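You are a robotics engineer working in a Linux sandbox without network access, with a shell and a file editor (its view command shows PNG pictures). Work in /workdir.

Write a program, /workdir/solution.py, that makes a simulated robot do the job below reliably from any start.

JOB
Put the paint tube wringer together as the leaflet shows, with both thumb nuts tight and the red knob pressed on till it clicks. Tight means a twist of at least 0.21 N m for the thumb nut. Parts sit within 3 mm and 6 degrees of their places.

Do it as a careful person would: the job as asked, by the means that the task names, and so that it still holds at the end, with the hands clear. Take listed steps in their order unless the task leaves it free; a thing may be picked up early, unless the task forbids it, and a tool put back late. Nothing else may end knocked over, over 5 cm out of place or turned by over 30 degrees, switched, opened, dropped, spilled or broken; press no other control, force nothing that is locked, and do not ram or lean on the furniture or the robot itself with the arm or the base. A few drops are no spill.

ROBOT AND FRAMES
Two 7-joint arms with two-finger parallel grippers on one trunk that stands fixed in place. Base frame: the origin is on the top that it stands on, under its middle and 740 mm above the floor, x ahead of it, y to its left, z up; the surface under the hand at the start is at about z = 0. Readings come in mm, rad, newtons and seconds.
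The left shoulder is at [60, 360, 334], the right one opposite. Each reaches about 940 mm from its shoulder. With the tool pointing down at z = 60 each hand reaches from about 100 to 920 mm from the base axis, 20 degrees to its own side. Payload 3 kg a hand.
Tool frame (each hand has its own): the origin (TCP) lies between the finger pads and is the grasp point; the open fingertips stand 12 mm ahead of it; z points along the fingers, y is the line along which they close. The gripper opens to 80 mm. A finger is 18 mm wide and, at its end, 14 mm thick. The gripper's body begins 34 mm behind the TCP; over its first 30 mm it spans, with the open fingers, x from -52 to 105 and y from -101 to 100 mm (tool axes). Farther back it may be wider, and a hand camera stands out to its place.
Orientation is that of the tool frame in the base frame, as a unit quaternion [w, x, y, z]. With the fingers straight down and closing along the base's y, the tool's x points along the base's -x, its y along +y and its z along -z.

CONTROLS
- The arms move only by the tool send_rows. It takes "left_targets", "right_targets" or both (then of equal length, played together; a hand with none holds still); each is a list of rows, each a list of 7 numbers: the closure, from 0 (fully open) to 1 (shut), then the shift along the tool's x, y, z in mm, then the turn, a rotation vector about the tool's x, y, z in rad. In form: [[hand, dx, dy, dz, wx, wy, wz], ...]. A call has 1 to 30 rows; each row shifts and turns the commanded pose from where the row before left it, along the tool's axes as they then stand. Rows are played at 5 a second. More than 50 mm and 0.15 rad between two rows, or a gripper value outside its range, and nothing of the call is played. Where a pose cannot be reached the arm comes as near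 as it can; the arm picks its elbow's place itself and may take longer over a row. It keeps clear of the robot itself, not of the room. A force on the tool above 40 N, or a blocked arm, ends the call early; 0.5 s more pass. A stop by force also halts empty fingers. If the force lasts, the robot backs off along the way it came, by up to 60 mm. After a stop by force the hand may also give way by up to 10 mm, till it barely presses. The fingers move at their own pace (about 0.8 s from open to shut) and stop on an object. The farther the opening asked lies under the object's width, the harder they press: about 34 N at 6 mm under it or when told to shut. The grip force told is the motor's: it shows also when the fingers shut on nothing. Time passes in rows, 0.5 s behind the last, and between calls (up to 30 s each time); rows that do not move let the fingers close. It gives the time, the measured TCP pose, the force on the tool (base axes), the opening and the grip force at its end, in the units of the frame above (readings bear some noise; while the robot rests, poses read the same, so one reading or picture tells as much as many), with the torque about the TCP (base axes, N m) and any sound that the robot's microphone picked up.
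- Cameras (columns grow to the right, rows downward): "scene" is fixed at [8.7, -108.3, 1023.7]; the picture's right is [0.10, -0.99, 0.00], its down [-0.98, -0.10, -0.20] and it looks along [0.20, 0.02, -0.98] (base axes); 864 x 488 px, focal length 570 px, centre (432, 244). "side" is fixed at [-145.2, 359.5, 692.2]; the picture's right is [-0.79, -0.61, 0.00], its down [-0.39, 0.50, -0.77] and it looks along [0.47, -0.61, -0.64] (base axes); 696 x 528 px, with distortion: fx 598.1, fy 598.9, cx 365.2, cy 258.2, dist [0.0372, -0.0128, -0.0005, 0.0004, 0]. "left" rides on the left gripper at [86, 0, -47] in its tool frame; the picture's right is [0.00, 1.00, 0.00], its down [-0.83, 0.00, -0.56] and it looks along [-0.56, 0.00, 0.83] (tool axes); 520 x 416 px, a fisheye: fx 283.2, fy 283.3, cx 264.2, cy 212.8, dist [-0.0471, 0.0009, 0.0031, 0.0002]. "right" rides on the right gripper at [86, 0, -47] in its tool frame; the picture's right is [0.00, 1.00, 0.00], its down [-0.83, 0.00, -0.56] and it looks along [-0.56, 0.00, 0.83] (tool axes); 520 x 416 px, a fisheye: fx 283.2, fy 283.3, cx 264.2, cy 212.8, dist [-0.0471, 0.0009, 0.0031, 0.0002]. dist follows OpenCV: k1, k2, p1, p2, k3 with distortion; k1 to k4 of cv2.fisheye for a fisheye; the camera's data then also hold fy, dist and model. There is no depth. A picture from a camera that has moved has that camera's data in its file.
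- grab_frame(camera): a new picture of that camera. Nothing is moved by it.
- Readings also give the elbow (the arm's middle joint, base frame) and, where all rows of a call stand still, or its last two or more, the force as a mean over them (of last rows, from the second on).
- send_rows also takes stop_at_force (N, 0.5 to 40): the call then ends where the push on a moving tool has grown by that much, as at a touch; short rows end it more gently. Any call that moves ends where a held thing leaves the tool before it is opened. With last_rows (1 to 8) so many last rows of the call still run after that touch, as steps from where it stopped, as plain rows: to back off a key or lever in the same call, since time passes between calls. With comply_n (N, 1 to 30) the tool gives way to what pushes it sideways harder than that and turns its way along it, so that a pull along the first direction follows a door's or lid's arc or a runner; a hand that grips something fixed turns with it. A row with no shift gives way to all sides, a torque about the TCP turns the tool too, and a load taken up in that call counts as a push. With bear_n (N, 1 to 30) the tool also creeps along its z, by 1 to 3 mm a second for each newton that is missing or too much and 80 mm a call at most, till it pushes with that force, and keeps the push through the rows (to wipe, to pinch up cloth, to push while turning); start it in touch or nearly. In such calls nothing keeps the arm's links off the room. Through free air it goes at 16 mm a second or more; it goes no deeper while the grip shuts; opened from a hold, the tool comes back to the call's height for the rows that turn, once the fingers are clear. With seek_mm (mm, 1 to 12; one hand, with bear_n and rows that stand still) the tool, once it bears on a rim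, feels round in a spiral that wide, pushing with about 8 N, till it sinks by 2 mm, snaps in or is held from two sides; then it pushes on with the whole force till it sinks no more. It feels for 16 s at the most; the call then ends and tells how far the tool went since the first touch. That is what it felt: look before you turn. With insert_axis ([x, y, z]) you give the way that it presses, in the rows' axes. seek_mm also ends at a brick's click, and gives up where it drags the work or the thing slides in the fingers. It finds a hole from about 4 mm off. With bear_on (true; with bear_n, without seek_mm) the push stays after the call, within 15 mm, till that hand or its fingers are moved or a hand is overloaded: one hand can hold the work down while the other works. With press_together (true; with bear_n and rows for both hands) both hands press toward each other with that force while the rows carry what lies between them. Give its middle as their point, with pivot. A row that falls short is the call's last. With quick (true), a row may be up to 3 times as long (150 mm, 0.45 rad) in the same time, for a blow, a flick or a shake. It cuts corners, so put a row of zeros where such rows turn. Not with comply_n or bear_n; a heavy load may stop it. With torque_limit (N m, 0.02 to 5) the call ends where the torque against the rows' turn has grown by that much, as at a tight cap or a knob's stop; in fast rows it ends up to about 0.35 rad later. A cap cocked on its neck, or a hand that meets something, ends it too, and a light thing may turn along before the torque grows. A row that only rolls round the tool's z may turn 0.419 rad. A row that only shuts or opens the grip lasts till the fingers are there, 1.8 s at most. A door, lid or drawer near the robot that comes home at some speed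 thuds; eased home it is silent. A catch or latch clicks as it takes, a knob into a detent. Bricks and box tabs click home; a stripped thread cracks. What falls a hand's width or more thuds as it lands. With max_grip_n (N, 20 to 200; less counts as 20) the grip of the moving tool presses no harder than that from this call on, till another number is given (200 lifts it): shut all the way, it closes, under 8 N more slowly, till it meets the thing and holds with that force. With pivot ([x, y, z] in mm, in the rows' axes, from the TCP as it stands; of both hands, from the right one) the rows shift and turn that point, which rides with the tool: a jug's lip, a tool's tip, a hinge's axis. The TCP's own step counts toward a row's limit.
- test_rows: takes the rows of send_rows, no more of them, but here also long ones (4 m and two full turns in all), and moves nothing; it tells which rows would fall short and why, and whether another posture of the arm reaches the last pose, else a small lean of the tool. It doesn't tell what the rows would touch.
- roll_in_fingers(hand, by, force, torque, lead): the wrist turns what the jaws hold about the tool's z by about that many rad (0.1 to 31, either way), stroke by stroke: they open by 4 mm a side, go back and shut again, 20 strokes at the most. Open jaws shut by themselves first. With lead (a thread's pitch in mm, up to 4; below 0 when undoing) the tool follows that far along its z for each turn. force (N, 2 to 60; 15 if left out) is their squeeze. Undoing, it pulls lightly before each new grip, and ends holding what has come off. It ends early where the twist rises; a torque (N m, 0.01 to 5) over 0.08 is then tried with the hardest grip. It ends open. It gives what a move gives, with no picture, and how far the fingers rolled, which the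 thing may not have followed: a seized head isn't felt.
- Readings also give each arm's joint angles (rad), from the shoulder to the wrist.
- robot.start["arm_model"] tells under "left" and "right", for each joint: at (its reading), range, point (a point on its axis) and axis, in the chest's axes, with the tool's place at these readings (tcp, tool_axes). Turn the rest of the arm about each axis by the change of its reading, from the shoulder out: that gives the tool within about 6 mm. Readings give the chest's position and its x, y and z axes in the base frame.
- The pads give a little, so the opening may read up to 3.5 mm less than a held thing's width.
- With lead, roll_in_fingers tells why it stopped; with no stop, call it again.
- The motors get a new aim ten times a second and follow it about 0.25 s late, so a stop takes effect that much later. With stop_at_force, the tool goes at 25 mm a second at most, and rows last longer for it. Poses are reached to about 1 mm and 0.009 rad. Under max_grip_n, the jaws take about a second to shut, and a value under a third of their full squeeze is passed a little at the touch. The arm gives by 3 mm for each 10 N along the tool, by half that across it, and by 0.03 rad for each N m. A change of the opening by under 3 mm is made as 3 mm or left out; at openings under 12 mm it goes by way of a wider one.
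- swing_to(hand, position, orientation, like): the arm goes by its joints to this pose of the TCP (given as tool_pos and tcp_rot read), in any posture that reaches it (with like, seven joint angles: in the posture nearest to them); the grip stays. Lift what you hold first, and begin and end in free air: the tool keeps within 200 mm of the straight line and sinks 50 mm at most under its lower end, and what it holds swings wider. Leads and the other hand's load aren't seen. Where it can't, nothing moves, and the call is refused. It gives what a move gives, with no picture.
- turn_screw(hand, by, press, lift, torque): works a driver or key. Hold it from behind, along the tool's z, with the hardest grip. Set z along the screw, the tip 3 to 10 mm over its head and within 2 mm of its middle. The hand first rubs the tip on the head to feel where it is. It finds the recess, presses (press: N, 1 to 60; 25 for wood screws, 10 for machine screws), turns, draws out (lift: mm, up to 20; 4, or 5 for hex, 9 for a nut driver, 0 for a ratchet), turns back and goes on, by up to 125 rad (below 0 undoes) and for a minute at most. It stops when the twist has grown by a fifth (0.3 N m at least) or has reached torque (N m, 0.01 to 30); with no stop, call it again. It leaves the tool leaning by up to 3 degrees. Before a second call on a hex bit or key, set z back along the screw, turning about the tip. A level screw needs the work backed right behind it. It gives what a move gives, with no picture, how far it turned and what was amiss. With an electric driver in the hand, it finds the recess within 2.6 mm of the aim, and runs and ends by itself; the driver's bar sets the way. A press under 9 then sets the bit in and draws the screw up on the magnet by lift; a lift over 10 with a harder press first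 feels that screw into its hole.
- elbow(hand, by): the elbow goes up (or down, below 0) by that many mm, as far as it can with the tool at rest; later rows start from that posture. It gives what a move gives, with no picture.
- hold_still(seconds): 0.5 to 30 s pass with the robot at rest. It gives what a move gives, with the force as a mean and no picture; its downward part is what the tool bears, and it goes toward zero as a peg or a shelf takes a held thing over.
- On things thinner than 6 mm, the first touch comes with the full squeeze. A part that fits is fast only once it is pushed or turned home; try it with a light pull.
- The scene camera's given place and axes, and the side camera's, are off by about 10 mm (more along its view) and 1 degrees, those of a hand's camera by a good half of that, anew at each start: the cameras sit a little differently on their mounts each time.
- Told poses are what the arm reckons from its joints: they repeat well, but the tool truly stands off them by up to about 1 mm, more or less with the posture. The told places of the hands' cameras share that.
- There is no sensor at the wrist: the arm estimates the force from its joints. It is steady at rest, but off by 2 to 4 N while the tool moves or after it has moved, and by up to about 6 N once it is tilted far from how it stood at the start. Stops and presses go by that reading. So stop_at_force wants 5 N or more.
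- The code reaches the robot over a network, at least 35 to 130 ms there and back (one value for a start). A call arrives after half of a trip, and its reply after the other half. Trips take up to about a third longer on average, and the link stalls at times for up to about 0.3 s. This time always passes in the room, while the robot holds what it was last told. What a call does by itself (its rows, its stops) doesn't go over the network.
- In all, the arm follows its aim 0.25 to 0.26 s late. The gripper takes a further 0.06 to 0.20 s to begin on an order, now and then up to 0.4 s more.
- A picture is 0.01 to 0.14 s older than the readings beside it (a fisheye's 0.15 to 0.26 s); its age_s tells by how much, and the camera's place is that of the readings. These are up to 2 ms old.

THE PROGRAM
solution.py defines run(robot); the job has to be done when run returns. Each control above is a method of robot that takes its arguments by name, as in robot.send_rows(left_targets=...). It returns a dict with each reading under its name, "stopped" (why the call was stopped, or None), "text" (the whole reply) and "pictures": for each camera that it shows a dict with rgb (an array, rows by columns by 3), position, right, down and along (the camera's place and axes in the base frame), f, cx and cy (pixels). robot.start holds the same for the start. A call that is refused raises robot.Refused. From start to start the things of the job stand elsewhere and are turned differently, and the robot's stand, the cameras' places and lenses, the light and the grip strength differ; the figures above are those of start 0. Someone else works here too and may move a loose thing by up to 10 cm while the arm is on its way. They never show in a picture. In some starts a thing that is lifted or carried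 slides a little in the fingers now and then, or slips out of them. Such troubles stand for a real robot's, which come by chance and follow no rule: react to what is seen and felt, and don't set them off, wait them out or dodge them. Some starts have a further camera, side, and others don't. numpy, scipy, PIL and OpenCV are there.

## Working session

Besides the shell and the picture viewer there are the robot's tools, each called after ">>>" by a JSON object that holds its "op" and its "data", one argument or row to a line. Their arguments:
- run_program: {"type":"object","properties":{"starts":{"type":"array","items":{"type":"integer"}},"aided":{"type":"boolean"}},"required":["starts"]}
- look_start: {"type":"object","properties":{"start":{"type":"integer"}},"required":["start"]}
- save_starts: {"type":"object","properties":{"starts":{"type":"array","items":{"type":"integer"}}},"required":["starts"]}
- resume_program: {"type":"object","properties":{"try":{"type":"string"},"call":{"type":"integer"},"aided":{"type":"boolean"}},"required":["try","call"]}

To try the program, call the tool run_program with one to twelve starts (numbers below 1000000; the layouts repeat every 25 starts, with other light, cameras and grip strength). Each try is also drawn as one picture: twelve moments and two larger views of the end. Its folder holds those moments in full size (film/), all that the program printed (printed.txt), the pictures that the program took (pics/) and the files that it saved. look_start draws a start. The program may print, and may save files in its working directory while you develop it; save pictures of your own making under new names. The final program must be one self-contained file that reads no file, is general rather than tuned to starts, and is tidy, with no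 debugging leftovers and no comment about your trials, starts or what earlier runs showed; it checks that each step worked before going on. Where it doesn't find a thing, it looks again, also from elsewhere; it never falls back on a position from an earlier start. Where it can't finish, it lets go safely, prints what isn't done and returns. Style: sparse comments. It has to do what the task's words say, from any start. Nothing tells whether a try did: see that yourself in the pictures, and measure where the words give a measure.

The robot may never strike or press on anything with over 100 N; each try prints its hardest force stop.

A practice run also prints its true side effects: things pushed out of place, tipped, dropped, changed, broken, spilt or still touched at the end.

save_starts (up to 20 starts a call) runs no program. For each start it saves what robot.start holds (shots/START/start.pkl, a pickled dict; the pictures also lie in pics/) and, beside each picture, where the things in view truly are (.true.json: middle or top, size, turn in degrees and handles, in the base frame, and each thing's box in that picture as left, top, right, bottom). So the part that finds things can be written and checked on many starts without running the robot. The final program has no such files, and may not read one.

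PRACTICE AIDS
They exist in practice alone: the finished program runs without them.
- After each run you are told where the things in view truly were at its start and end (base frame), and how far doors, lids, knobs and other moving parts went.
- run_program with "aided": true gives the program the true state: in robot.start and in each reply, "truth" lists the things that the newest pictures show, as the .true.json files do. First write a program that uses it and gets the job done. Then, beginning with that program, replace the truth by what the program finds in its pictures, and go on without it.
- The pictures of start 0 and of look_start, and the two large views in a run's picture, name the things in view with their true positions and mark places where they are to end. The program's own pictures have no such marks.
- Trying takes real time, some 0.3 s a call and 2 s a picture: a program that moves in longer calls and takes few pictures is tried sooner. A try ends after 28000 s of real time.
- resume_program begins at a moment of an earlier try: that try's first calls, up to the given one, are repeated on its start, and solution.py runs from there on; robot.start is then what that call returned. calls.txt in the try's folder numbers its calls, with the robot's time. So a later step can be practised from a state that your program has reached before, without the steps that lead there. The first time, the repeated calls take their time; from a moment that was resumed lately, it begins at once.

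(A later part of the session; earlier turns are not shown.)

```bash
cd /workdir; cat src/a_*.py src/b_*.py src/c_*.py
```

```text
"""Puts the paint tube wringer together, guided by the hand cameras. Lengths are in mm."""
import contextlib
import copy
from itertools import product

import cv2
import numpy as np
from scipy.linalg import block_diag
from scipy.spatial.transform import Rotation

EX, EY, EZ = np.eye(3)
HAND_DOWN = np.diag([-1.0, 1.0, -1.0, 1.0])


class Failed(Exception):
    """Something did not work out, and may be tried again."""


class Stuck(Exception):
    """The job cannot be finished."""


# ---------------------------------------------------------------- poses

def turn(axis, angle):
    x, y, z = axis / np.linalg.norm(axis)
    k = np.array([[0, -z, y], [z, 0, -x], [-y, x, 0]])
    angle = np.asarray(angle, float)[..., None, None]
    return np.eye(3) + np.sin(angle) * k + (1 - np.cos(angle)) * (k @ k)


def pose(position=(0, 0, 0), rotation=np.eye(3)):
    position = np.asarray(position, float)
    out = np.zeros(np.broadcast_shapes(position.shape[:-1], rotation.shape[:-2]) + (4, 4))
    out[..., :3, :3], out[..., :3, 3], out[..., 3, 3] = rotation, position, 1
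    return out


def shift(x=0.0, y=0.0, z=0.0):
    return pose((x, y, z))


def spin(axis, degrees):
    return pose(rotation=turn(axis, np.radians(degrees)))


def inverse(t):
    return np.linalg.inv(t)


def rotate(rotation, vector):
    return np.einsum('...ij,...j->...i', rotation, vector)


def carry(t, points):
    return np.asarray(points, float) @ t[:3, :3].T + t[:3, 3]


def rotvec(rotation):
    return Rotation.from_matrix(rotation).as_rotvec()


def nudge(step):
    return pose(step[..., :3], Rotation.from_rotvec(step[..., 3:]).as_matrix())


def between(a, b, fraction):
    w = rotvec(a[:3, :3].T @ b[:3, :3])
    return pose(a[:3, 3] + fraction * (b[:3, 3] - a[:3, 3]),
                a[:3, :3] @ Rotation.from_rotvec(fraction * w).as_matrix())


def apart(a, b):
    """Distance and angle in degrees between two poses."""
    return (np.linalg.norm(a[:3, 3] - b[:3, 3]),
            np.degrees(np.linalg.norm(rotvec(a[:3, :3].T @ b[:3, :3]))))


def sampled(waypoints, step):
    out = [waypoints[0]]
    for a, b in zip(waypoints, waypoints[1:]):
        distance, angle = apart(a, b)
        n = max(1, int(np.ceil(max(distance, 2 * angle) / step)))
        out += [between(a, b, (i + 1) / n) for i in range(n)]
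    return np.array(out)


def stand_off(tool, outer):
    """How far an empty hand has to keep back, to pass a part when its fingers close askew to the way from outer."""
    way = (outer - tool)[:3, 3]
    return pose(-20 * abs(tool[:3, 1] @ way) / max(np.linalg.norm(way), 5) * tool[:3, 2])


def heading(t):
    return np.degrees(np.arctan2(-t[0, 1], t[1, 1]))


# ---------------------------------------------------------------- kinematics

def angle_about(axis, a, b):
    return np.arctan2(np.cross(a, b) @ axis, (a * b).sum(-1) - (a @ axis) * (b @ axis))


def two_turns(outer, inner, a, b, branch):
    """Angles about two crossing axes that together take vector a to vector b."""
    c, normal = outer @ inner, np.cross(outer, inner)
    u = (c * (a @ inner) - b @ outer) / (c * c - 1)
    v = (c * (b @ outer) - a @ inner) / (c * c - 1)
    w = branch * np.sqrt(((a * a).sum(-1) - u * u - v * v - 2 * u * v * c) / (normal @ normal))
    middle = u[:, None] * outer + v[:, None] * inner + w[:, None] * normal
    return angle_about(outer, middle, b), angle_about(inner, a, middle)


class Chain:
    """One arm's joints, and the balls that stand for its links."""

    def __init__(self, start, side):
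        model = start['arm_model'][side]
        chest = pose(start['chest position'], np.array(start['chest axes']).T)
        self.rest = np.array(model['at'])
        self.low, self.high = np.array(model['range']).T
        self.points = carry(chest, model['point'])
        self.axes = np.array(model['axis']) @ chest[:3, :3].T
        self.axes /= np.linalg.norm(self.axes, axis=1)[:, None]
        self.tool = chest @ pose(model['tcp'], Rotation.from_matrix(np.array(model['tool_axes']).T).as_matrix())
        self.shoulder = self.points[1]
        self.foot = self.shoulder * [1, 1, 0]

        hand = 1 if side == 'right' else -1
        shoulder, elbow, wrist = self.points[[1, 3, 5]]
        across, bend, tilt = hand * self.axes[[1, 3, 5]]
        upper = (self.points[2] - shoulder) / np.linalg.norm(self.points[2] - shoulder)
        fore = self.axes[4] * np.sign(self.axes[4] @ (wrist - elbow))
        balls = [(0, self.foot + (2.5, 6.5 * hand, z), 95) for z in (50, 72, 95, 118)]
        balls += [(1, shoulder - z * EZ - y * across, 58) for z, y in ((130, 0), (85, 30), (45, 55), (0, 72), (0, 25))]
        balls += [(2, shoulder + z * upper + y * across, 58)
                  for z, y in ((0, 72), (0, 25), (50, 55), (100, 25), (150, 0), (200, 0))]
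        balls += [(3, shoulder + 255 * upper + 20 * bend, 66), (3, elbow + 55 * bend, 62), (4, elbow - 55 * bend, 62)]
        balls += [(5, wrist - z * fore + y * tilt, r) for z, y, r in (
            (330, -20, 66), (270, 0, 60), (215, 10, 58), (165, 50, 45), (115, 80, 38), (65, 85, 40), (0, 75, 54))]
        balls += [(6, wrist, 56)] + [(6, carry(self.tool, (0, 0, -z)), 56) for z in (165, 205, 245)]
        self.ball_link, self.ball_at, self.ball_radius = (np.array(column) for column in zip(*balls))
        self.trunk = np.flatnonzero(self.ball_link <= 2)
        self.upper = self.trunk[self.ball_link[self.trunk] > 0]
        self.far = np.flatnonzero(self.ball_link >= 5)[-7:]

    def links(self, q):
        out = [np.broadcast_to(np.eye(4), q.shape[:-1] + (4, 4))]
        for i, (point, axis) in enumerate(zip(self.points, self.axes)):
            rotation = turn(axis, q[..., i] - self.rest[i])
            out.append(out[-1] @ pose(point - rotation @ point, rotation))
        return np.stack(out, -3)

    def forward(self, q):
        return self.links(q)[..., 7, :, :] @ self.tool

    def balls(self, links):
        links = links[..., self.ball_link, :, :]
        return rotate(links[..., :3, :3], self.ball_at) + links[..., :3, 3]

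    def margin(self, q):
        return np.minimum(q - self.low, self.high - q).min(-1)

    def postures(self, target, spacing=0.06):
        """All joint sets that reach a tool pose, for a row of angles of the last joint."""
        last = np.arange(self.low[6], self.high[6], spacing)
        wrist_branch, shoulder_branch = np.repeat([[1, 1, -1, -1], [1, -1, 1, -1]], len(last), axis=1)
        d7 = np.tile(last, 4) - self.rest[6]
        (shoulder, elbow, wrist), axes = self.points[[1, 3, 5]], self.axes
        motion, unroll = target @ inverse(self.tool), turn(axes[6], -d7)
        outer = motion[:3, :3] @ unroll
        reach = shoulder - carry(motion, unroll @ (wrist - self.points[6]) + self.points[6])
        fore, upper = wrist - elbow, shoulder - elbow
        bent = angle_about(axes[3], upper, fore)
        with np.errstate(invalid='ignore'):
            cosine = (fore @ fore + upper @ upper - (reach ** 2).sum(-1)) / (2 * np.sqrt((fore @ fore) * (upper @ upper)))
            d4 = np.sign(bent) * np.arccos(cosine) - bent
            unbend = turn(axes[3], -d4)
            d5, d6 = two_turns(axes[4], axes[5], rotate(outer.transpose(0, 2, 1), reach), unbend @ upper - fore, wrist_branch)
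            inner = outer @ turn(axes[5], -d6) @ turn(axes[4], -d5) @ unbend
            d1, d2 = two_turns(axes[0], axes[1], np.tile(axes[2], (len(d7), 1)), inner @ axes[2], shoulder_branch)
            d3 = angle_about(axes[2], axes[3], turn(axes[1], -d2) @ turn(axes[0], -d1) @ inner @ axes[3])
            middle = (self.low + self.high) / 2
            q = np.stack([d1, d2, d3, d4, d5, d6, d7], -1) + self.rest
            q = (q - middle + np.pi) % (2 * np.pi) - np.pi + middle
            return q[self.margin(q) > 0]

    def approach(self, q, positions, rotation=None):
        """One step of least joint motion toward tool positions, and toward a rotation if one is given.
        A joint that meets its limit stays there."""
        links = self.links(q)
        tool = links[:, 7] @ self.tool
        axes = rotate(links[:, 1:, :3, :3], self.axes)
        points = rotate(links[:, 1:, :3, :3], self.points) + links[:, 1:, :3, 3]
        jacobian, error = np.cross(axes, tool[:, None, :3, 3] - points) / 300, (positions - tool[:, :3, 3]) / 300
        if rotation is not None:
            jacobian = np.concatenate([jacobian, axes], -1)
            error = np.c_[error, rotvec(rotation @ tool[:, :3, :3].transpose(0, 2, 1))]
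        step, free = np.zeros_like(q), np.ones_like(q)
        for _ in range(3):
            usable, left = jacobian * free[..., None], error - (step[:, None] @ jacobian)[:, 0]
            square = usable.transpose(0, 2, 1) @ usable + 1e-5 * np.eye(error.shape[1])
            wanted = q + step + rotate(usable, np.linalg.solve(square, left[..., None])[..., 0])
            step = np.clip(wanted, self.low, self.high) - q
            free *= (wanted > self.low) & (wanted < self.high)
            if free.all():
                break
        return q + step

    def follow(self, q, poses):
        """Joint sets along a row of tool poses, as the arm itself goes."""
        out = []
        for target in poses:
            for _ in range(2):
                q = self.approach(q, target[:3, 3], target[:3, :3])
            out.append(q)
        return np.stack(out, 1)

    def arc(self, start, goal, height, bow):
        """Joint waypoints near the straight line in joint space that carry the tool along at about a height."""
        fractions = np.array([[0.15], [0.38], [0.62], [0.85]])
        q, ends = start + fractions * (goal - start), self.forward(np.array([start, goal]))[:, :3, 3]
        points = ends[0] + (1.2 * fractions - 0.1) * (ends[1] - ends[0])
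        points[:, 2] = np.maximum(points[:, 2], height)
        outward = (points - self.foot) * [1, 1, 0]
        points += bow * np.sin(np.pi * fractions) * outward / np.linalg.norm(outward, axis=1)[:, None]
        for _ in range(8):
            q = np.clip(q + np.clip(self.approach(q, points) - q, -0.2, 0.2), self.low + 0.04, self.high - 0.04)
        return [*q, goal]


# ---------------------------------------------------------------- clearances

FAR = 60.0


class Boxes:
    """Oriented boxes, each given as (x0, x1, y0, y1, z0, z1)."""

    def __init__(self, *spans, poses=None, halves=None):
        if poses is None:
            spans = np.array(spans, float).reshape(-1, 3, 2)
            poses, halves = pose(spans.mean(2)), np.ptp(spans, axis=2) / 2
        self.poses, self.halves = poses, halves

    def at(self, t, grow=0.0):
        return Boxes(poses=t @ self.poses, halves=self.halves + grow)

    def __add__(self, other):
        return Boxes(poses=np.concatenate([self.poses, other.poses]), halves=np.concatenate([self.halves, other.halves]))

    def distances(self, point):
        return ball_gaps(point[None, None], 0, self.poses, self.halves)[0, 0]

    def contain(self, points):
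        return ball_gaps(points[None], 0, self.poses, self.halves)[0].min(1) == 0

    def without_near(self, point, distance):
        keep = self.distances(point) > distance
        return Boxes(poses=self.poses[keep], halves=self.halves[keep])

    def lowest(self, tools):
        riding = tools[:, None] @ self.poses
        return (riding[..., 2, 3] - (np.abs(riding[..., 2, :3]) * self.halves).sum(-1)).min(1)

    def hide(self, points, eye):
        """Which points have a box between them and the eye."""
        rotations = self.poses[:, :3, :3]
        start = (eye - self.poses[:, None, :3, 3]) @ rotations
        with np.errstate(all='ignore'):
            a, b = ((side * self.halves[:, None] - start) / ((points - eye) @ rotations) for side in (1, -1))
        return (np.minimum(a, b).max(2, initial=0) < np.maximum(a, b).min(2, initial=0.995)).any(0)


CAMERA_AT = (86, 0, -47)
HAND_BODY = (Boxes((-20, 20, -100, 100, -46, -34), (-24, 24, -102, 102, -70, -46), (-31, 31, -102, 102, -100, -70),
                   (-40, 40, -80, 80, -155, -100), (-52, -24, -19, 19, -79, -43))
             + Boxes((-13, 13, -22, 22, -15, 15)).at(shift(87, 0, -62) @ spin(EY, -34))
             + Boxes((-28, 28, -6, 6, -5, 5)).at(shift(52, 0, -79) @ spin(EY, -22)))


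def finger_boxes(opening):
    return Boxes(*[(-x, x, s * (opening / 2 + y0), s * (opening / 2 + y1), z0, z1) for s in (1, -1)
                   for x, y0, y1, z0, z1 in ((9, 0, 14, -7, 12), (10, 6, 21, -18, -7), (11, 12, 28, -34, -18))])


def table_gap(tools, opening):
    """Room to spare over the table; the fingers, whose height is well known, need less than the body."""
    return np.minimum(HAND_BODY.lowest(tools) - 3, 5 * finger_boxes(opening).lowest(tools) - 5)


def squeeze(gap):
    return 5 * (1 - np.minimum(gap / 8, 1)) ** 2


def ball_gaps(centres, radii, poses, halves):
    """Gaps from balls (n, b) to boxes (n, k) or (k), as an array (n, b, k)."""
    local = (centres[:, None] - poses[..., None, :3, 3]) @ poses[..., :3, :3]
    outside = np.maximum(np.abs(local) - halves[:, None], 0)
    return (np.sqrt((outside ** 2).sum(-1)) - radii).transpose(0, 2, 1)


def box_gaps(tools, moving, fixed):
    """Least gap, by separating axes, between boxes riding on each tool pose and fixed boxes."""
    if len(tools) > 500:
        return np.r_[box_gaps(tools[:500], moving, fixed), box_gaps(tools[500:], moving, fixed)]
    riding = tools[:, None] @ moving.poses
    near = ball_gaps(riding[..., :3, 3], np.linalg.norm(moving.halves, axis=1), fixed.poses, fixed.halves)
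    n, i, j = np.nonzero(near < FAR / 2)
    a, b, ha, hb = riding[n, i], fixed.poses[j], moving.halves[i], fixed.halves[j]
    back = a[:, :3, :3].transpose(0, 2, 1)
    r, t = back @ b[:, :3, :3], rotate(back, b[:, :3, 3] - a[:, :3, 3])
    size = np.abs(r)
    one, two = [1, 2, 0], [2, 0, 1]
    faces = np.maximum(np.abs(t) - ha - rotate(size, hb),
                       np.abs(rotate(r.transpose(0, 2, 1), t)) - hb - rotate(size.transpose(0, 2, 1), ha))
    edges = (np.abs(t[:, two, None] * r[:, one] - t[:, one, None] * r[:, two])
             - ha[:, one, None] * size[:, two] - ha[:, two, None] * size[:, one]
             - hb[:, None, one] * size[:, :, two] - hb[:, None, two] * size[:, :, one])
    edges = np.where(size < 0.999, edges / np.sqrt(np.maximum(1 - r * r, 1e-6)), -FAR)
    near[n, i, j] = np.maximum(faces.max(1), edges.max((1, 2)))
    return np.minimum(near.min((1, 2)), FAR)


class Space:
    """What one arm, with a given hand shape, has to keep clear of."""

    def __init__(self, arm, other, obstacles, hand):
        self.chain, self.obstacles, self.hand = arm.chain, obstacles, hand
        self.other = (other.chain.balls(other.chain.links(other.q)),
                      other.chain.ball_radius + np.where(other.chain.ball_link > 0, 18, 0))
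        self.obstacles += HAND_BODY.at(other.tool, 25)

    def hand_gap(self, tools):
        foot = self.chain.ball_link == 0
        centres = np.r_[self.other[0], self.chain.ball_at[foot]]
        radii = np.r_[self.other[1], self.chain.ball_radius[foot]]
        robot = ball_gaps(centres[None], radii, tools[:, None] @ self.hand.poses, self.hand.halves).min((1, 2))
        return np.minimum(box_gaps(tools, self.hand, self.obstacles), robot)

    def arm_gap(self, q):
        chain = self.chain
        links = chain.links(q)
        balls, radii = chain.balls(links), chain.ball_radius
        moving = chain.ball_link > 1
        room = ball_gaps(balls[:, moving], radii[moving], self.obstacles.poses, self.obstacles.halves)
        other = np.linalg.norm(balls[:, moving, None] - self.other[0], axis=-1) - radii[moving, None] - self.other[1]
        own = (np.linalg.norm(balls[:, chain.far, None] - balls[:, None, chain.trunk], axis=-1)
               - radii[chain.far, None] - radii[chain.trunk])
        hand = ball_gaps(balls[:, chain.upper], radii[chain.upper],
                         (links[:, 7] @ chain.tool)[:, None] @ self.hand.poses, self.hand.halves)
        gaps = [room.min((1, 2)) - 10, other.min((1, 2)), own.min((1, 2)), hand.min((1, 2)) - 8]
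        return np.minimum(np.min(gaps, 0), FAR)

    def gap(self, q):
        return np.minimum(self.arm_gap(q), self.hand_gap(self.chain.forward(q)))

    def ways(self, path):
        """Postures at the start of a straight-lined tool path that can follow it, and their costs."""
        chain = self.chain
        q = chain.postures(path[0])
        q = q[chain.margin(q) > 0.02]
        if len(q):
            q = q[self.arm_gap(q) > 0]
        if not len(q):
            return q, np.zeros(0)
        poses = sampled(path, 14)
        track = chain.follow(q, poses)
        margin = chain.margin(track).min(1)
        stride = np.abs(np.diff(track, axis=1)).max((1, 2), initial=0)
        good = (np.abs(chain.forward(track) - poses).max((1, 2, 3)) < 0.3) & (stride < 0.3)
        q, track, margin, stride = q[good], track[good], margin[good], stride[good]
        if not len(q):
            return q, np.zeros(0)
        gap = np.min([self.arm_gap(track[:, i]) for i in {0, len(poses) // 2, len(poses) - 1}], 0)
        elbow = chain.balls(chain.links(q))[:, chain.ball_link == 3, 2].min(1)
        cost = (6 * (1 - np.minimum(margin / 0.2, 1)) ** 2 + 4 * (margin < 0.02) + 4 * (1 - np.minimum(gap / 30, 1)) ** 2
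                + 15 * np.maximum(stride - 0.08, 0) + np.maximum(560 - elbow, 0) / 120)
        return q[gap > 0], cost[gap > 0]

    def route(self, start, goal, loaded, random):
        """Joint waypoints from one posture to another, with more room the farther from both ends."""
        chain = self.chain
        ends = np.array([start, goal])
        end_gaps, end_tools = self.gap(ends), chain.forward(ends)[:, :3, 3]
        low = np.minimum(end_tools.min(0) - 10, (-20, -np.inf, 120))
        high = np.maximum(end_tools.max(0) + 10, (np.inf, np.inf, 620))

        def free(a, b):
            n = int(np.abs(b - a).max() / 0.035) + 2
            line = a + np.linspace(0, 1, n)[:, None] * (b - a)
            for q in (line[::6], line):
                tools = chain.forward(q)
                away = np.linalg.norm(tools[:, None, :3, 3] - end_tools, axis=2)
                need = np.minimum((np.minimum(0.7 * end_gaps, end_gaps - 1) + 0.1 * away).min(1), 22)
                if ((tools[:, 2, 2] > 0).any() or (tools[:, :3, 3] < low).any() or (tools[:, :3, 3] > high).any()
                        or (self.gap(q) < need).any()):
                    return False
            return True

        line = chain.forward(np.linspace(start, goal, 11))[:, :3, 3]
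        tame = np.linalg.norm(line - np.linspace(*end_tools, 11), axis=1).max() < (45 if loaded else 150)
        if tame and free(start, goal):
            return [goal]
        for height, bow in sorted(product((100, 150, 200, 270), (0, 70, 140)), key=sum):
            path = chain.arc(start, goal, height, bow)
            if all(free(a, b) for a, b in zip([start] + path, path)):
                return path
        if free(start, goal):
            return [goal]
        trees = [[[start]], [[goal]]]
        for i in range(700):
            grown, other = trees[i % 2], trees[1 - i % 2]
            aim = start + random.random() * (goal - start) + random.normal(size=7) * random.uniform(0.1, 1.0)
            aim = np.clip(aim, chain.low + 0.03, chain.high - 0.03)
            near = min(grown, key=lambda branch: np.linalg.norm(branch[-1] - aim))
            aim = near[-1] + (aim - near[-1]) * min(1, random.uniform(0.15, 1.0) / np.linalg.norm(aim - near[-1]))
            if not free(near[-1], aim):
                continue
            grown.append(near + [aim])
            meet = min(other, key=lambda branch: np.linalg.norm(branch[-1] - aim))
            if free(aim, meet[-1]):
                path = grown[-1] + meet[::-1]
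                path = path[::-1] if i % 2 else path
                out, at = [], 0
                while at < len(path) - 1:
                    at = next(k for k in range(len(path) - 1, at, -1) if k == at + 1 or free(path[at], path[k]))
                    out.append(path[at])
                return out
        return None
```

```bash
cd /workdir; cat src/d_*.py src/e_*.py src/f_*.py
```

```text
# ---------------------------------------------------------------- arm control

class Arm:
    def __init__(self, robot, side):
        self.robot, self.side = robot, side
        self.chain = Chain(robot.start, side)
        self.lens = np.eye(4)
        self.calibrated = False
        self.parked = np.eye(4)
        self.closure = 0.0
        self.held = self.in_hand = self.as_taken = self.held_width = None
        self.way_out = []
        self.clicked = False
        self.read(robot.start)

    def read(self, reply):
        self.reply = reply
        w, x, y, z = reply[self.side + '_tcp_rot']
        self.tool = pose(reply[self.side + '_tool_pos'], Rotation.from_quat([x, y, z, w]).as_matrix())
        self.q = np.array(reply[self.side + '_joint angles'])
        self.width = reply[self.side + '_gripper_width']
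        self.force = np.array(reply[self.side + '_wrist_force'])
        heard = reply.get('text', '').partition('heard:')[2].partition('\n')[0]
        self.clicked |= 'click' in heard or 'snap' in heard
        return reply['stopped']

    def rows(self, waypoints, speed):
        rows, at = [], self.tool
        for target in waypoints:
            distance, angle = apart(at, target)
            n = max(1, int(np.ceil(max(distance / (speed / 5), angle / min(8, speed / 10)))))
            for i in range(n):
                step = inverse(between(at, target, i / n)) @ between(at, target, (i + 1) / n)
                rows.append([self.closure, *step[:3, 3].tolist(), *rotvec(step[:3, :3]).tolist()])
            at = target
        return rows

    def play(self, rows, **options):
        for i in range(0, len(rows), 30):
            if self.read(self.robot.send_rows(**{self.side + '_targets': rows[i:i + 30]}, **options)):
                break
        return self.reply['stopped']

    def still(self, count=1):
        return [[self.closure] + [0.0] * 6] * count

    def move(self, *waypoints, speed=100, **options):
        return self.play(self.rows(waypoints, speed) + self.still(), **options)

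    def feel_to(self, target):
        """Goes on gently, and fails at a touch well short of the target."""
        self.way_out.append(self.tool)
        back = np.eye(4) if self.held else stand_off(target, self.tool)
        detour = [back @ self.tool, back @ target] if np.linalg.norm(back[:3, 3]) > 2 else []
        if self.move(*detour, target, speed=50, stop_at_force=8) and apart(self.tool, target)[0] > 2.5:
            raise Failed(f'the {self.side} hand met something on its way')

    def back_out(self):
        if self.way_out and not self.held:
            back = stand_off(self.tool, self.way_out[-1])
            if np.linalg.norm(back[:3, 3]) > 2:
                self.way_out = [back @ tool for tool in self.way_out + [self.tool]]
        while self.way_out:
            target = self.way_out.pop()
            if self.move(target, speed=50, stop_at_force=15):
                self.move(target, speed=25, stop_at_force=25)

    def settle_at(self, target, speed, tolerance):
        for attempt in range(5):
            if self.move(target, speed=speed):
                raise Failed(f'the {self.side} hand was stopped: {self.reply["stopped"]}')
            if max(apart(self.tool, target)) < tolerance + 0.1 * attempt:
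                return
        if max(apart(self.tool, target)) > 2:
            raise Failed(f'the {self.side} hand cannot reach its pose')

    def can_follow(self, waypoints):
        text = self.robot.test_rows(**{self.side + '_targets': self.rows(waypoints, 100)[:30]})['text']
        return 'would fall short' not in text

    def open_to(self, width, **options):
        self.closure = float(np.clip(1 - width / 80, 0, 1))
        self.play(self.still(), **options)

    def press(self, way, force, seek):
        self.play(self.still(10), bear_n=force, seek_mm=seek, insert_axis=(way @ self.tool[:3, :3]).tolist())

    def roll(self, **options):
        """Turns what is between the fingers clockwise, and tells whether the torque asked for was reached."""
        stopped = self.read(self.robot.roll_in_fingers(hand=self.side, **options))
        self.closure = 1 - self.width / 80
        print('  roll:', options, self.tool[2, 3], self.reply.get('fingers rolled'), stopped)  # dbg
        return 'torque asked for' in str(stopped)

    def swing(self, q, target=None):
        """Goes straight in joint space, in hops short enough for the arm to make no detour. Tells if it got there."""
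        chain, line = self.chain, np.linspace(self.q, q, 11)
        track = chain.forward(line)[:, :3, 3]
        bulge = np.linalg.norm(track - np.linspace(track[0], track[-1], 11), axis=1).max()
        if bulge < 100 and track[:, 2].min() > min(track[0, 2], track[-1, 2]) - 25:
            goal = chain.forward(q) if target is None else target
            x, y, z, w = Rotation.from_matrix(goal[:3, :3]).as_quat().tolist()
            try:
                if self.read(self.robot.swing_to(hand=self.side, position=goal[:3, 3].tolist(),
                                                 orientation=[w, x, y, z], like=q.tolist())):
                    raise Failed(f'the {self.side} arm was stopped: {self.reply["stopped"]}')
                reached, wanted = chain.balls(chain.links(np.array([self.q, q])))
                return np.linalg.norm(reached - wanted, axis=1).max() < 60
            except self.robot.Refused:
                if np.abs(q - self.q).max() < 0.3:
                    return False
        return self.swing(line[5]) and self.swing(q, target)

    def links(self):
        upper = self.chain.ball_link > 0
        return Boxes(poses=pose(self.chain.balls(self.chain.links(self.q))[upper]),
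                     halves=np.outer(self.chain.ball_radius[upper], [0.85] * 3))


# ---------------------------------------------------------------- shapes

class Piece:
    """A prism or cone over an outline; a rim is only an edge, such as the mouth of a hole."""

    def __init__(self, outline, start, end, along_y=False, smooth=False, rim=False, taper=1.0):
        outline = np.asarray(outline, float)
        n, middle = len(outline), outline.mean(0)
        a, b = np.c_[outline, np.full(n, start)], np.c_[middle + taper * (outline - middle), np.full(n, end)]
        out, up = np.cross(np.roll(a, -1, 0) - a, b - a), np.tile(EZ * np.sign(end - start), (n, 1))
        out *= np.sign(((a - a.mean(0)) * out).sum()) / np.linalg.norm(out, axis=1)[:, None]
        order = [0, 2, 1] if along_y else [0, 1, 2]
        self.rim, self.round = rim, smooth
        self.corners = np.r_[a, b][:, order]
        self.normals = np.r_[out, up[:1], -up[:1]][:, order]
        self.levels = np.r_[(out * a).sum(1), up[0] @ b[0], -up[0] @ a[0]]
        edges = [np.stack([b, np.roll(b, -1, 0), up if rim else out, up], 1)]
        if not rim:
            edges += [np.stack([a, np.roll(a, -1, 0), out, -up], 1), np.stack([a, b, out, np.roll(out, 1, 0)], 1)]
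        self.edges = np.concatenate(edges)[..., order]
        self.smooth = (np.arange(len(self.edges)) >= 2 * n) & smooth


def ring(x, y, radius, n=24, lobes=0.0):
    angles = np.arange(n) * 2 * np.pi / n
    radius = radius + lobes * np.cos(8 * angles)
    return np.c_[x + radius * np.cos(angles), y + radius * np.sin(angles)]


def cuboid(x0, x1, y0, y1, z0, z1):
    return Piece([(x0, y0), (x1, y0), (x1, y1), (x0, y1)], z0, z1)


def rod(x, y, radius, start, end, along_y=False, end_radius=None):
    return Piece(ring(x, y, radius), start, end, along_y, smooth=True, taper=(end_radius or radius) / radius)


def hole(x, y, radius, inside, mouth, along_y=False):
    return Piece(ring(x, y, radius, 16), inside, mouth, along_y, rim=True)


class Shape:
    """A union of pieces, with points spread along its outer edges.
    A turn about its axis does not matter; where it shows, the phases are tried.
    A polished shape that stands on edge mirrors the table, and only its top shows."""

    def __init__(self, pieces, step, axis=None, phases=(), polished=False):
        self.axis, self.phases, self.polished = axis, [spin(axis, angle) for angle in phases], polished
        self.solids = [piece for piece in pieces if not piece.rim]
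        columns = []
        for piece in pieces:
            start, end = piece.edges[:, 0], piece.edges[:, 1]
            length = np.linalg.norm(end - start, axis=1)
            counts = np.maximum(1, np.round(length / step)).astype(int)
            edge = np.repeat(np.arange(len(counts)), counts)
            points = start[edge] + (end - start)[edge] * np.concatenate([(np.arange(n) + 0.5) / n for n in counts])[:, None]
            keep = np.ones(len(points), bool)
            for solid in self.solids:
                if solid is not piece and not piece.rim:
                    keep &= (points @ solid.normals.T - solid.levels).max(1) > (-0.05 if piece.round else 0.05)
            edge = edge[keep]
            columns.append((points[keep], ((end - start) / length[:, None])[edge], piece.edges[edge, 2:], piece.smooth[edge]))
        self.points, self.tangents, self.faces, self.smooth = (np.concatenate(c) for c in zip(*columns))
        self.corners = np.concatenate([solid.corners for solid in self.solids])
        faces = [np.sort(np.ptp(solid.corners, axis=0))[1:].prod() for solid in self.solids]
        self.inner = np.concatenate([0.4 * solid.corners.mean(0) + 0.6 * solid.corners[::len(solid.corners) // 8][:8]
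                                     for solid, face in zip(self.solids, faces) if face > 0.25 * max(faces)])
        self.middle = (self.corners.min(0) + self.corners.max(0)) / 2
        self.radius = np.linalg.norm(self.corners - self.middle, axis=1).max()

    def hides(self, points, eye):
        hidden = np.zeros(len(points), bool)
        rays = eye - points
        for solid in self.solids:
            slope = rays @ solid.normals.T
            with np.errstate(all='ignore'):
                t = (solid.levels - 0.08 - points @ solid.normals.T) / slope
            hidden |= np.where(slope < 0, t, 0).max(1) < np.where(slope > 0, t, 1).min(1)
        return hidden

    def on_edge(self, up):
        return self.polished and abs(up[2]) < 0.5

    def cores(self, up):
        """Points that are sure to show the shape's colour."""
        if not self.on_edge(up):
            return self.inner
        up = np.sign(up) * (np.abs(up) == np.abs(up).max())
        tops = [solid.corners[solid.corners @ up > (self.corners @ up).max() - 1] for solid in self.solids]
        return np.concatenate([top.mean(0) + share * (top - top.mean(0)) for top in tops if len(top) for share in (0.2, 0.6)])

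    def facing(self, eye, up):
        front = np.einsum('nfi,ni->nf', self.faces, eye - self.points) > 0
        if self.on_edge(up):
            front &= self.faces @ up > 0.5
        index = np.flatnonzero(np.where(self.smooth, front[:, 0] != front[:, 1], front.any(1)))
        return index[~self.hides(self.points[index], eye)]


# The frame's origin lies on the table under the middle of the rollers; y runs along them.
SIDES = (1, -1)
TOP, STUD_X, STUD_Y, STUD_TOP, PEG_X, PEG_Y, PEG_TOP = 91.0, 17.0, 45.0, 110.0, -43.0, 17.0, 57.3
FRAME_SHAPE = Shape(
    [cuboid(-71.7, 44.7, -74.9, 74.9, 0, 8.4), cuboid(-10.3, 10.3, 49.7, 53.6, 32, 56)]
    + [Piece([(t * 4.6, 8.4), (t * 4.6, TOP - 3), (t * 6.3, TOP), (t * 25.8, TOP), (t * 25.8, 8.4)], s * 40.4, s * 49.7, True)
       for s in SIDES for t in SIDES]
    + [piece for s in SIDES for piece in (
        cuboid(-4.6, 4.6, s * 40.4, s * 49.7, 8.4, 39.7), rod(s * STUD_X, s * STUD_Y, 3.1, TOP, STUD_TOP - 0.4),
        rod(PEG_X, s * PEG_Y, 7.9, 8.4, 50), rod(PEG_X, s * PEG_Y, 2.2, 50, PEG_TOP))], 2.5)
FRAME_BOXES = Boxes((-72, 45, -75, 75, 0, 8.5), *[(x - 4, x + 4, s * 60, s * 68, 8, 10.5) for x in (-62.4, 33.8) for s in SIDES],
                    (-11, 11, 50, 54, 30, 57), *[span for s in SIDES for span in (
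    (-26, -4.5, s * 40, s * 50, 0, TOP), (4.5, 26, s * 40, s * 50, 0, TOP), (-5, 5, s * 40, s * 50, 0, 40),
    (s * STUD_X - 3, s * STUD_X + 3, s * 42, s * 48, TOP, STUD_TOP + 1),
    (PEG_X - 8, PEG_X + 8, s * 9, s * 25, 0, 50), (PEG_X - 3, PEG_X + 3, s * 14, s * 20, 50, PEG_TOP))])
CRADLE_BOXES = Boxes((-50, 50, -49, 49, -24, -18), (-50, 50, 40, 49, -24, 3), (-50, 50, -49, -40, -24, 3))
CHOCK_BOXES = Boxes((-30, 30, -16, 44, -29, -24), (-30, 30, -16, -12.5, -29, -13), (-30, 30, 0.5, 13, -29, -5))
LEAFLET_SHAPE = Shape([Piece([(0, 0), (2, 0), (162, 265), (160, 265)], -210, 210, True)], 8)
LEAFLET_BOXES = (Boxes((0, 8, -212, 212, 0, 312)).at(spin(EY, 31)) + Boxes((20, 200, -212, 212, 0, 30), (90, 200, -212, 212, 0, 150)))
FOOT_BOXES = Boxes((-156, 8, -96, 96, 0, 16), (-135, 0, -68, 68, 0, 100), (0, 66, -45, 45, 0, 140), (-55, 45, -62, 62, 0, 140))
MAST_BOXES = Boxes((-48, 48, -48, 48, 0, 40), (-110, 66, -32, 32, 40, 85), (-30, 30, -25, 25, 0, 1200))


# ---------------------------------------------------------------- the parts

def grip(point, yaw, lean, depth):
    """Tool pose with the given point that far ahead of the TCP; at yaw 0 the fingers close along y."""
    return shift(*point) @ spin(EZ, yaw) @ spin(EY, -lean) @ HAND_DOWN @ shift(z=-depth)


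def low_grip(x, y, yaw, lean, tip):
    """A grip whose fingertips end at the given height."""
    angle = np.radians(lean)
    return grip((x, y, tip + 6 * np.cos(angle) + 9 * abs(np.sin(angle))), yaw, lean, 6)


def patch(x=(0, 0), y=(0, 0), z=(0, 0)):
    return np.array(list(product(*(np.linspace(low, high, int((high - low) / 1.5) + 1) for low, high in (x, y, z)))))


class Pinch:
    """A pair of faces that the fingers can close on, given as points midway between them."""

    def __init__(self, points, yaw, width, cost=0.0):
        self.points, self.yaw, self.width, self.cost = points, yaw, width, cost

    def holds(self, random, count):
        rotations = (turn(EZ, np.radians(self.yaw + 180 * random.integers(2, size=count)))
                     @ turn(EY, random.uniform(-np.pi, np.pi, count)))
        return pose(random.choice(self.points, count), rotations) @ pose(random.uniform((-8, 0, -11), (8, 0, 0), (count, 3)))

    def rate(self, holds, middle):
        """Centres tool poses on the faces. Tells what each costs for a small or lopsided contact, and its skew."""
        local = (self.points - holds[:, None, :3, 3]) @ holds[:, :3, :3]
        touched = (np.abs(local[..., 0]) < 8) & (np.abs(local[..., 2] - 2.5) < 8.5)
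        shares = touched / np.maximum(touched.sum(1, keepdims=True), 1)
        contact = np.minimum(touched.sum(1) / (np.abs(self.points - self.points.mean(0)) < 8.3).all(1).sum(), 1)
        costs = self.cost + 4 * (1 - contact) + 50 * (contact < 0.25) + np.linalg.norm(shares @ self.points - middle, axis=1) / 10
        skews = np.cross(holds[:, :3, 1], turn(EZ, np.radians(self.yaw)) @ EY)
        return holds @ pose(np.outer((shares * local[..., 1]).sum(1), EY)), costs, skews


class Kind:
    """grips: (cost, tool pose, width) fit for mounting; pinches: only fit for shifting or turning the part.
    pick_turns, seat_turns: (cost, turn) that leave the part as good as unchanged.
    entries: (cost, shifts off the seat from free air to where the part is let go).
    rests: (how often it has to be turned before it can be mounted, pose on the table)."""

    def __init__(self, name, colour, shape, boxes, grips, pinches, pick_turns, seat_turns, entries, tilts, holder=None):
        self.name, self.colour, self.shape, self.boxes, self.grips, self.pinches = name, colour, shape, boxes, grips, pinches
        self.pick_turns, self.seat_turns, self.entries = pick_turns, seat_turns, entries
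        self.rests = [(stage, shift(z=-carry(tilt, shape.corners)[:, 2].min()) @ tilt) for stage, tilt in tilts]
        self.stocked = self.rests[0][1] if holder is None else shift(z=holder)

    def lie(self, place):
        """The entry of rests that a place comes nearest to."""
        return max(self.rests, key=lambda rest: max(rest[1][2, :3] @ (place @ twist)[2, :3] for _, twist in self.pick_turns))

    def stage(self, place):
        return self.lie(place)[0]


def leans(limit):
    return [(0.4 * (lean / 15) ** 2, lean) for lean in range(-limit, limit + 1, 15)]


LIFT = 70.0
UPRIGHT = (0, np.eye(4))
HALF_TURNS = [(0, spin(EZ, 0)), (0, spin(EZ, 180))]
YAWS = [(0, spin(EZ, angle)) for angle in range(0, 360, 15)]
ROLLS = [((angle / 20) ** 2, spin(EY, angle)) for angle in (0, 10, -10, 20, -20, 32, -32, 45, -45)]


def roller(name, end, height, drops):
    shape = Shape([rod(0, 0, 11.9, -35, 35, True)] + [piece for s, tip in ((1, 49.5), (-1, end)) for piece in (
        rod(0, 0, 7.5, s * 35, s * 39.2, True, 3.9), rod(0, 0, 3.9, s * 39.2, s * (tip - 1), True),
        rod(0, 0, 3.9, s * (tip - 1), s * tip, True, 2.9))], 2, EY)
    return Kind(
        name, 'grey', shape, Boxes((-12, 12, -35, 35, -12, 12), (-4, 4, -end, 49.5, -4, 4)),
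        [(abs(y) / 15 + abs(lean) / 15, grip((0, y, 0), yaw, lean, 3), 24)
         for yaw in (90, -90) for y in (0, 7, -7, 12, -12) for lean in (0, 8, -8, 20, -20)],
        [Pinch(patch(y=(-30, 30)), 90, 24)], ROLLS, ROLLS,
        [(drop / 4, [shift(0, -0.4, z) for z in (116 - height, 100 - height, drop)]) for drop in drops], [UPRIGHT], 24)


LONG_ROLLER = roller('long roller', 68.2, 44, (0, 6, 11, 16))
SHORT_ROLLER = roller('short roller', 49.5, 68, (0,))
LONG_AXLE = Shape([rod(0, 0, 3.9, -65, -55, True)], 0.2, EY)
BLOCK = Kind(
    'brass block', 'brass',
    Shape([cuboid(-8.9, 8.9, s * 5.35, s * 8.7, 4.1, 18) for s in SIDES] + [cuboid(-4, 4, -5.35, 5.35, 0, 18)], 1),
    Boxes((-9, 9, -8.6, 8.6, 0, 18)),
    [(cost + tip / 2.5 - 1, low_grip(0, 0, 0, lean, tip), 17) for cost, lean in leans(30) for tip in (2.5, 7)],
    [Pinch(patch(x=(-9, 9), z=(4, 18)), 0, 17), Pinch(patch(y=(-8.5, 8.5), z=(4, 18)), 90, 18, 1)],
    HALF_TURNS, HALF_TURNS, [(drop / 6, [shift(z=40), shift(z=23), shift(z=drop)]) for drop in (4, 8.5)],
    [UPRIGHT, (1, spin(EY, 90)), (1, spin(EX, 90)), (1, spin(EY, 37)), (1, spin(EX, 50)), (2, spin(EY, 180))])
BRIDGE = Kind(
    'bridge plate', 'blue',
    Shape([Piece([(s * 19.5 + 6.6 * np.cos(a), t * 49.6 + 6.6 * np.sin(a))
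                  for k, (s, t) in enumerate(((1, 1), (-1, 1), (-1, -1), (1, -1)))
                  for a in np.pi / 2 * (k + np.arange(4) / 3)], 0, 7.8, smooth=True)]
          + [hole(s * STUD_X, s * STUD_Y, 3.2, *levels) for s in SIDES for levels in ((6.8, 7.8), (1, 0))], 2),
    Boxes((-26, 26, -56, 56, 0, 8)),
    [(2 * cost + abs(y) / 10, low_grip(0, y, 90, lean, 1.3), 52) for y in (0, 15, -15) for cost, lean in leans(30)],
    [Pinch(patch(y=(-45, 45), z=(0, 8)), 90, 52)],
    HALF_TURNS, HALF_TURNS, [(0, [shift(z=36), shift(z=23), shift()])],
    [UPRIGHT, (1, spin(EX, 90)), (2, spin(EX, 180))])
NUT = Kind(
    'thumb nut', 'black',
    Shape([rod(0, 0, 13.7, 4.5, 15), rod(0, 0, 7, 0, 4.5), hole(0, 0, 3.6, 14, 15), hole(0, 0, 3.6, 1, 0)], 1.2, EZ),
    Boxes((-14, 14, -14, 14, 0, 15)),
    [(0, low_grip(0, 0, 0, 0, 2.5), 28)], [Pinch(patch(x=(-3, 3), z=(5, 14.5)), 0, 28)],
    YAWS, YAWS, [(0, [shift(z=30), shift(z=15), shift()])], [UPRIGHT, (1, spin(EY, 90)), (2, spin(EY, 180))])
GUIDE = Kind(
    'tube guide', 'steel',
    Shape([cuboid(-26, 26, s * 24.9, s * 28, 0, 16) for s in SIDES] + [cuboid(-26, 26, -24.9, 24.9, 0, 6.2)]
          + [hole(0, s * PEG_Y, 3.1, *levels) for s in SIDES for levels in ((5.2, 6.2), (1, 0))], 1.6, polished=True),
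    Boxes((-26, 26, -28, 28, 0, 6), (-26, 26, 25, 28, 0, 16), (-26, 26, -28, -25, 0, 16)),
    [(abs(lean) / 20 - x / 12 + tip / 5, low_grip(x, 0, yaw, lean * s, tip), 56)
     for yaw, s in ((0, 1), (180, -1)) for x in (-5, -10, -15, -19) for lean in (0, 4, 8, 14, 22) for tip in (2, 6)]
    + [(tip - x / 6 - 6, low_grip(x, s * 26.5, 180, lean, tip), 3)
       for s in SIDES for x, lean in ((-14, 0), (-17, 6), (-19, 10), (-20, 11), (-21, 12)) for tip in (7.5, 8.5)],
    [Pinch(patch(x=(-24, 24), z=(0, 16)), 0, 56), Pinch(patch(y=(-26, 26), z=(0, 6)), 90, 52, 1),
     Pinch(patch((-24, 24), (26.5, 26.5), (6, 16)), 0, 3, 2)],
    HALF_TURNS, HALF_TURNS[:1],
    [(cost, [shift(x, 0, z), shift(x + 1, 0, 11), shift(z=11), shift()]) for cost, x, z in ((0, -16, 24), (2, -13, 24))]
    + [(4 + drop / 4, [*above, shift(-13, 0, 24), shift(z=12), shift(z=drop)])
       for above in ([], [shift(-15, 0, 40) @ spin(EY, 3)]) for drop in (0, 4.5)],
    [UPRIGHT, (1, spin(EY, 90)), (1, spin(EX, 90)), (2, spin(EY, 180))])
KNOB = Kind(
    'red knob', 'red',
    Shape([Piece(ring(0, 0, 22.8, 64, 1.15), -11.5, 0, True, True), rod(0, 0, 9, 0, 13.8, True),
           hole(0, 0, 5.3, 12.8, 13.8, True)], 1.6, EY, np.arange(0, 45, 7.5)),
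    Boxes((-24, 24, -12, 0, -24, 24), (-9, 9, 0, 14, -9, 9)),
    [(abs(lean - 25) / 20, grip((0, -8, 0), yaw, s * lean, 6), 47) for yaw, s in ((90, 1), (-90, -1))
     for lean in (10, 17, 25, 35, 45)],
    [Pinch(patch(y=(-11, -1), z=(-4, 4)), 90, 47), Pinch(patch((-8, 8), (-6, -6), (12, 22)), 0, 12, 1)],
    ROLLS + [(4, spin(EY, angle)) for angle in range(60, 301, 30)], ROLLS, [(0, [shift(y=-36), shift(y=-22), shift()])],
    [UPRIGHT, (0, spin(EX, -45)), (0, spin(EX, -90)), (1, spin(EX, 90))], 29)

STEPS = [(LONG_ROLLER, shift(z=44)), (SHORT_ROLLER, shift(z=68)),
         (BLOCK, shift(0, STUD_Y, 72)), (BLOCK, shift(0, -STUD_Y, 72)), (BRIDGE, shift(z=TOP)),
         (NUT, shift(STUD_X, STUD_Y, TOP + 8)), (NUT, shift(-STUD_X, -STUD_Y, TOP + 8)),
         (GUIDE, shift(PEG_X, 0, 50)), (KNOB, shift(0, -67, 44))]


class Part:
    def __init__(self, kind, place):
        self.kind, self.place, self.lift = kind, place, LIFT * EZ
        self.mounted, self.cleared, self.shifts = False, False, 0

    @property
    def middle(self):
        return carry(self.place, self.kind.shape.middle)

    def overlaps(self, boxes):
        return boxes.contain(carry(self.place, self.kind.shape.inner)).mean() > 0.15
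```

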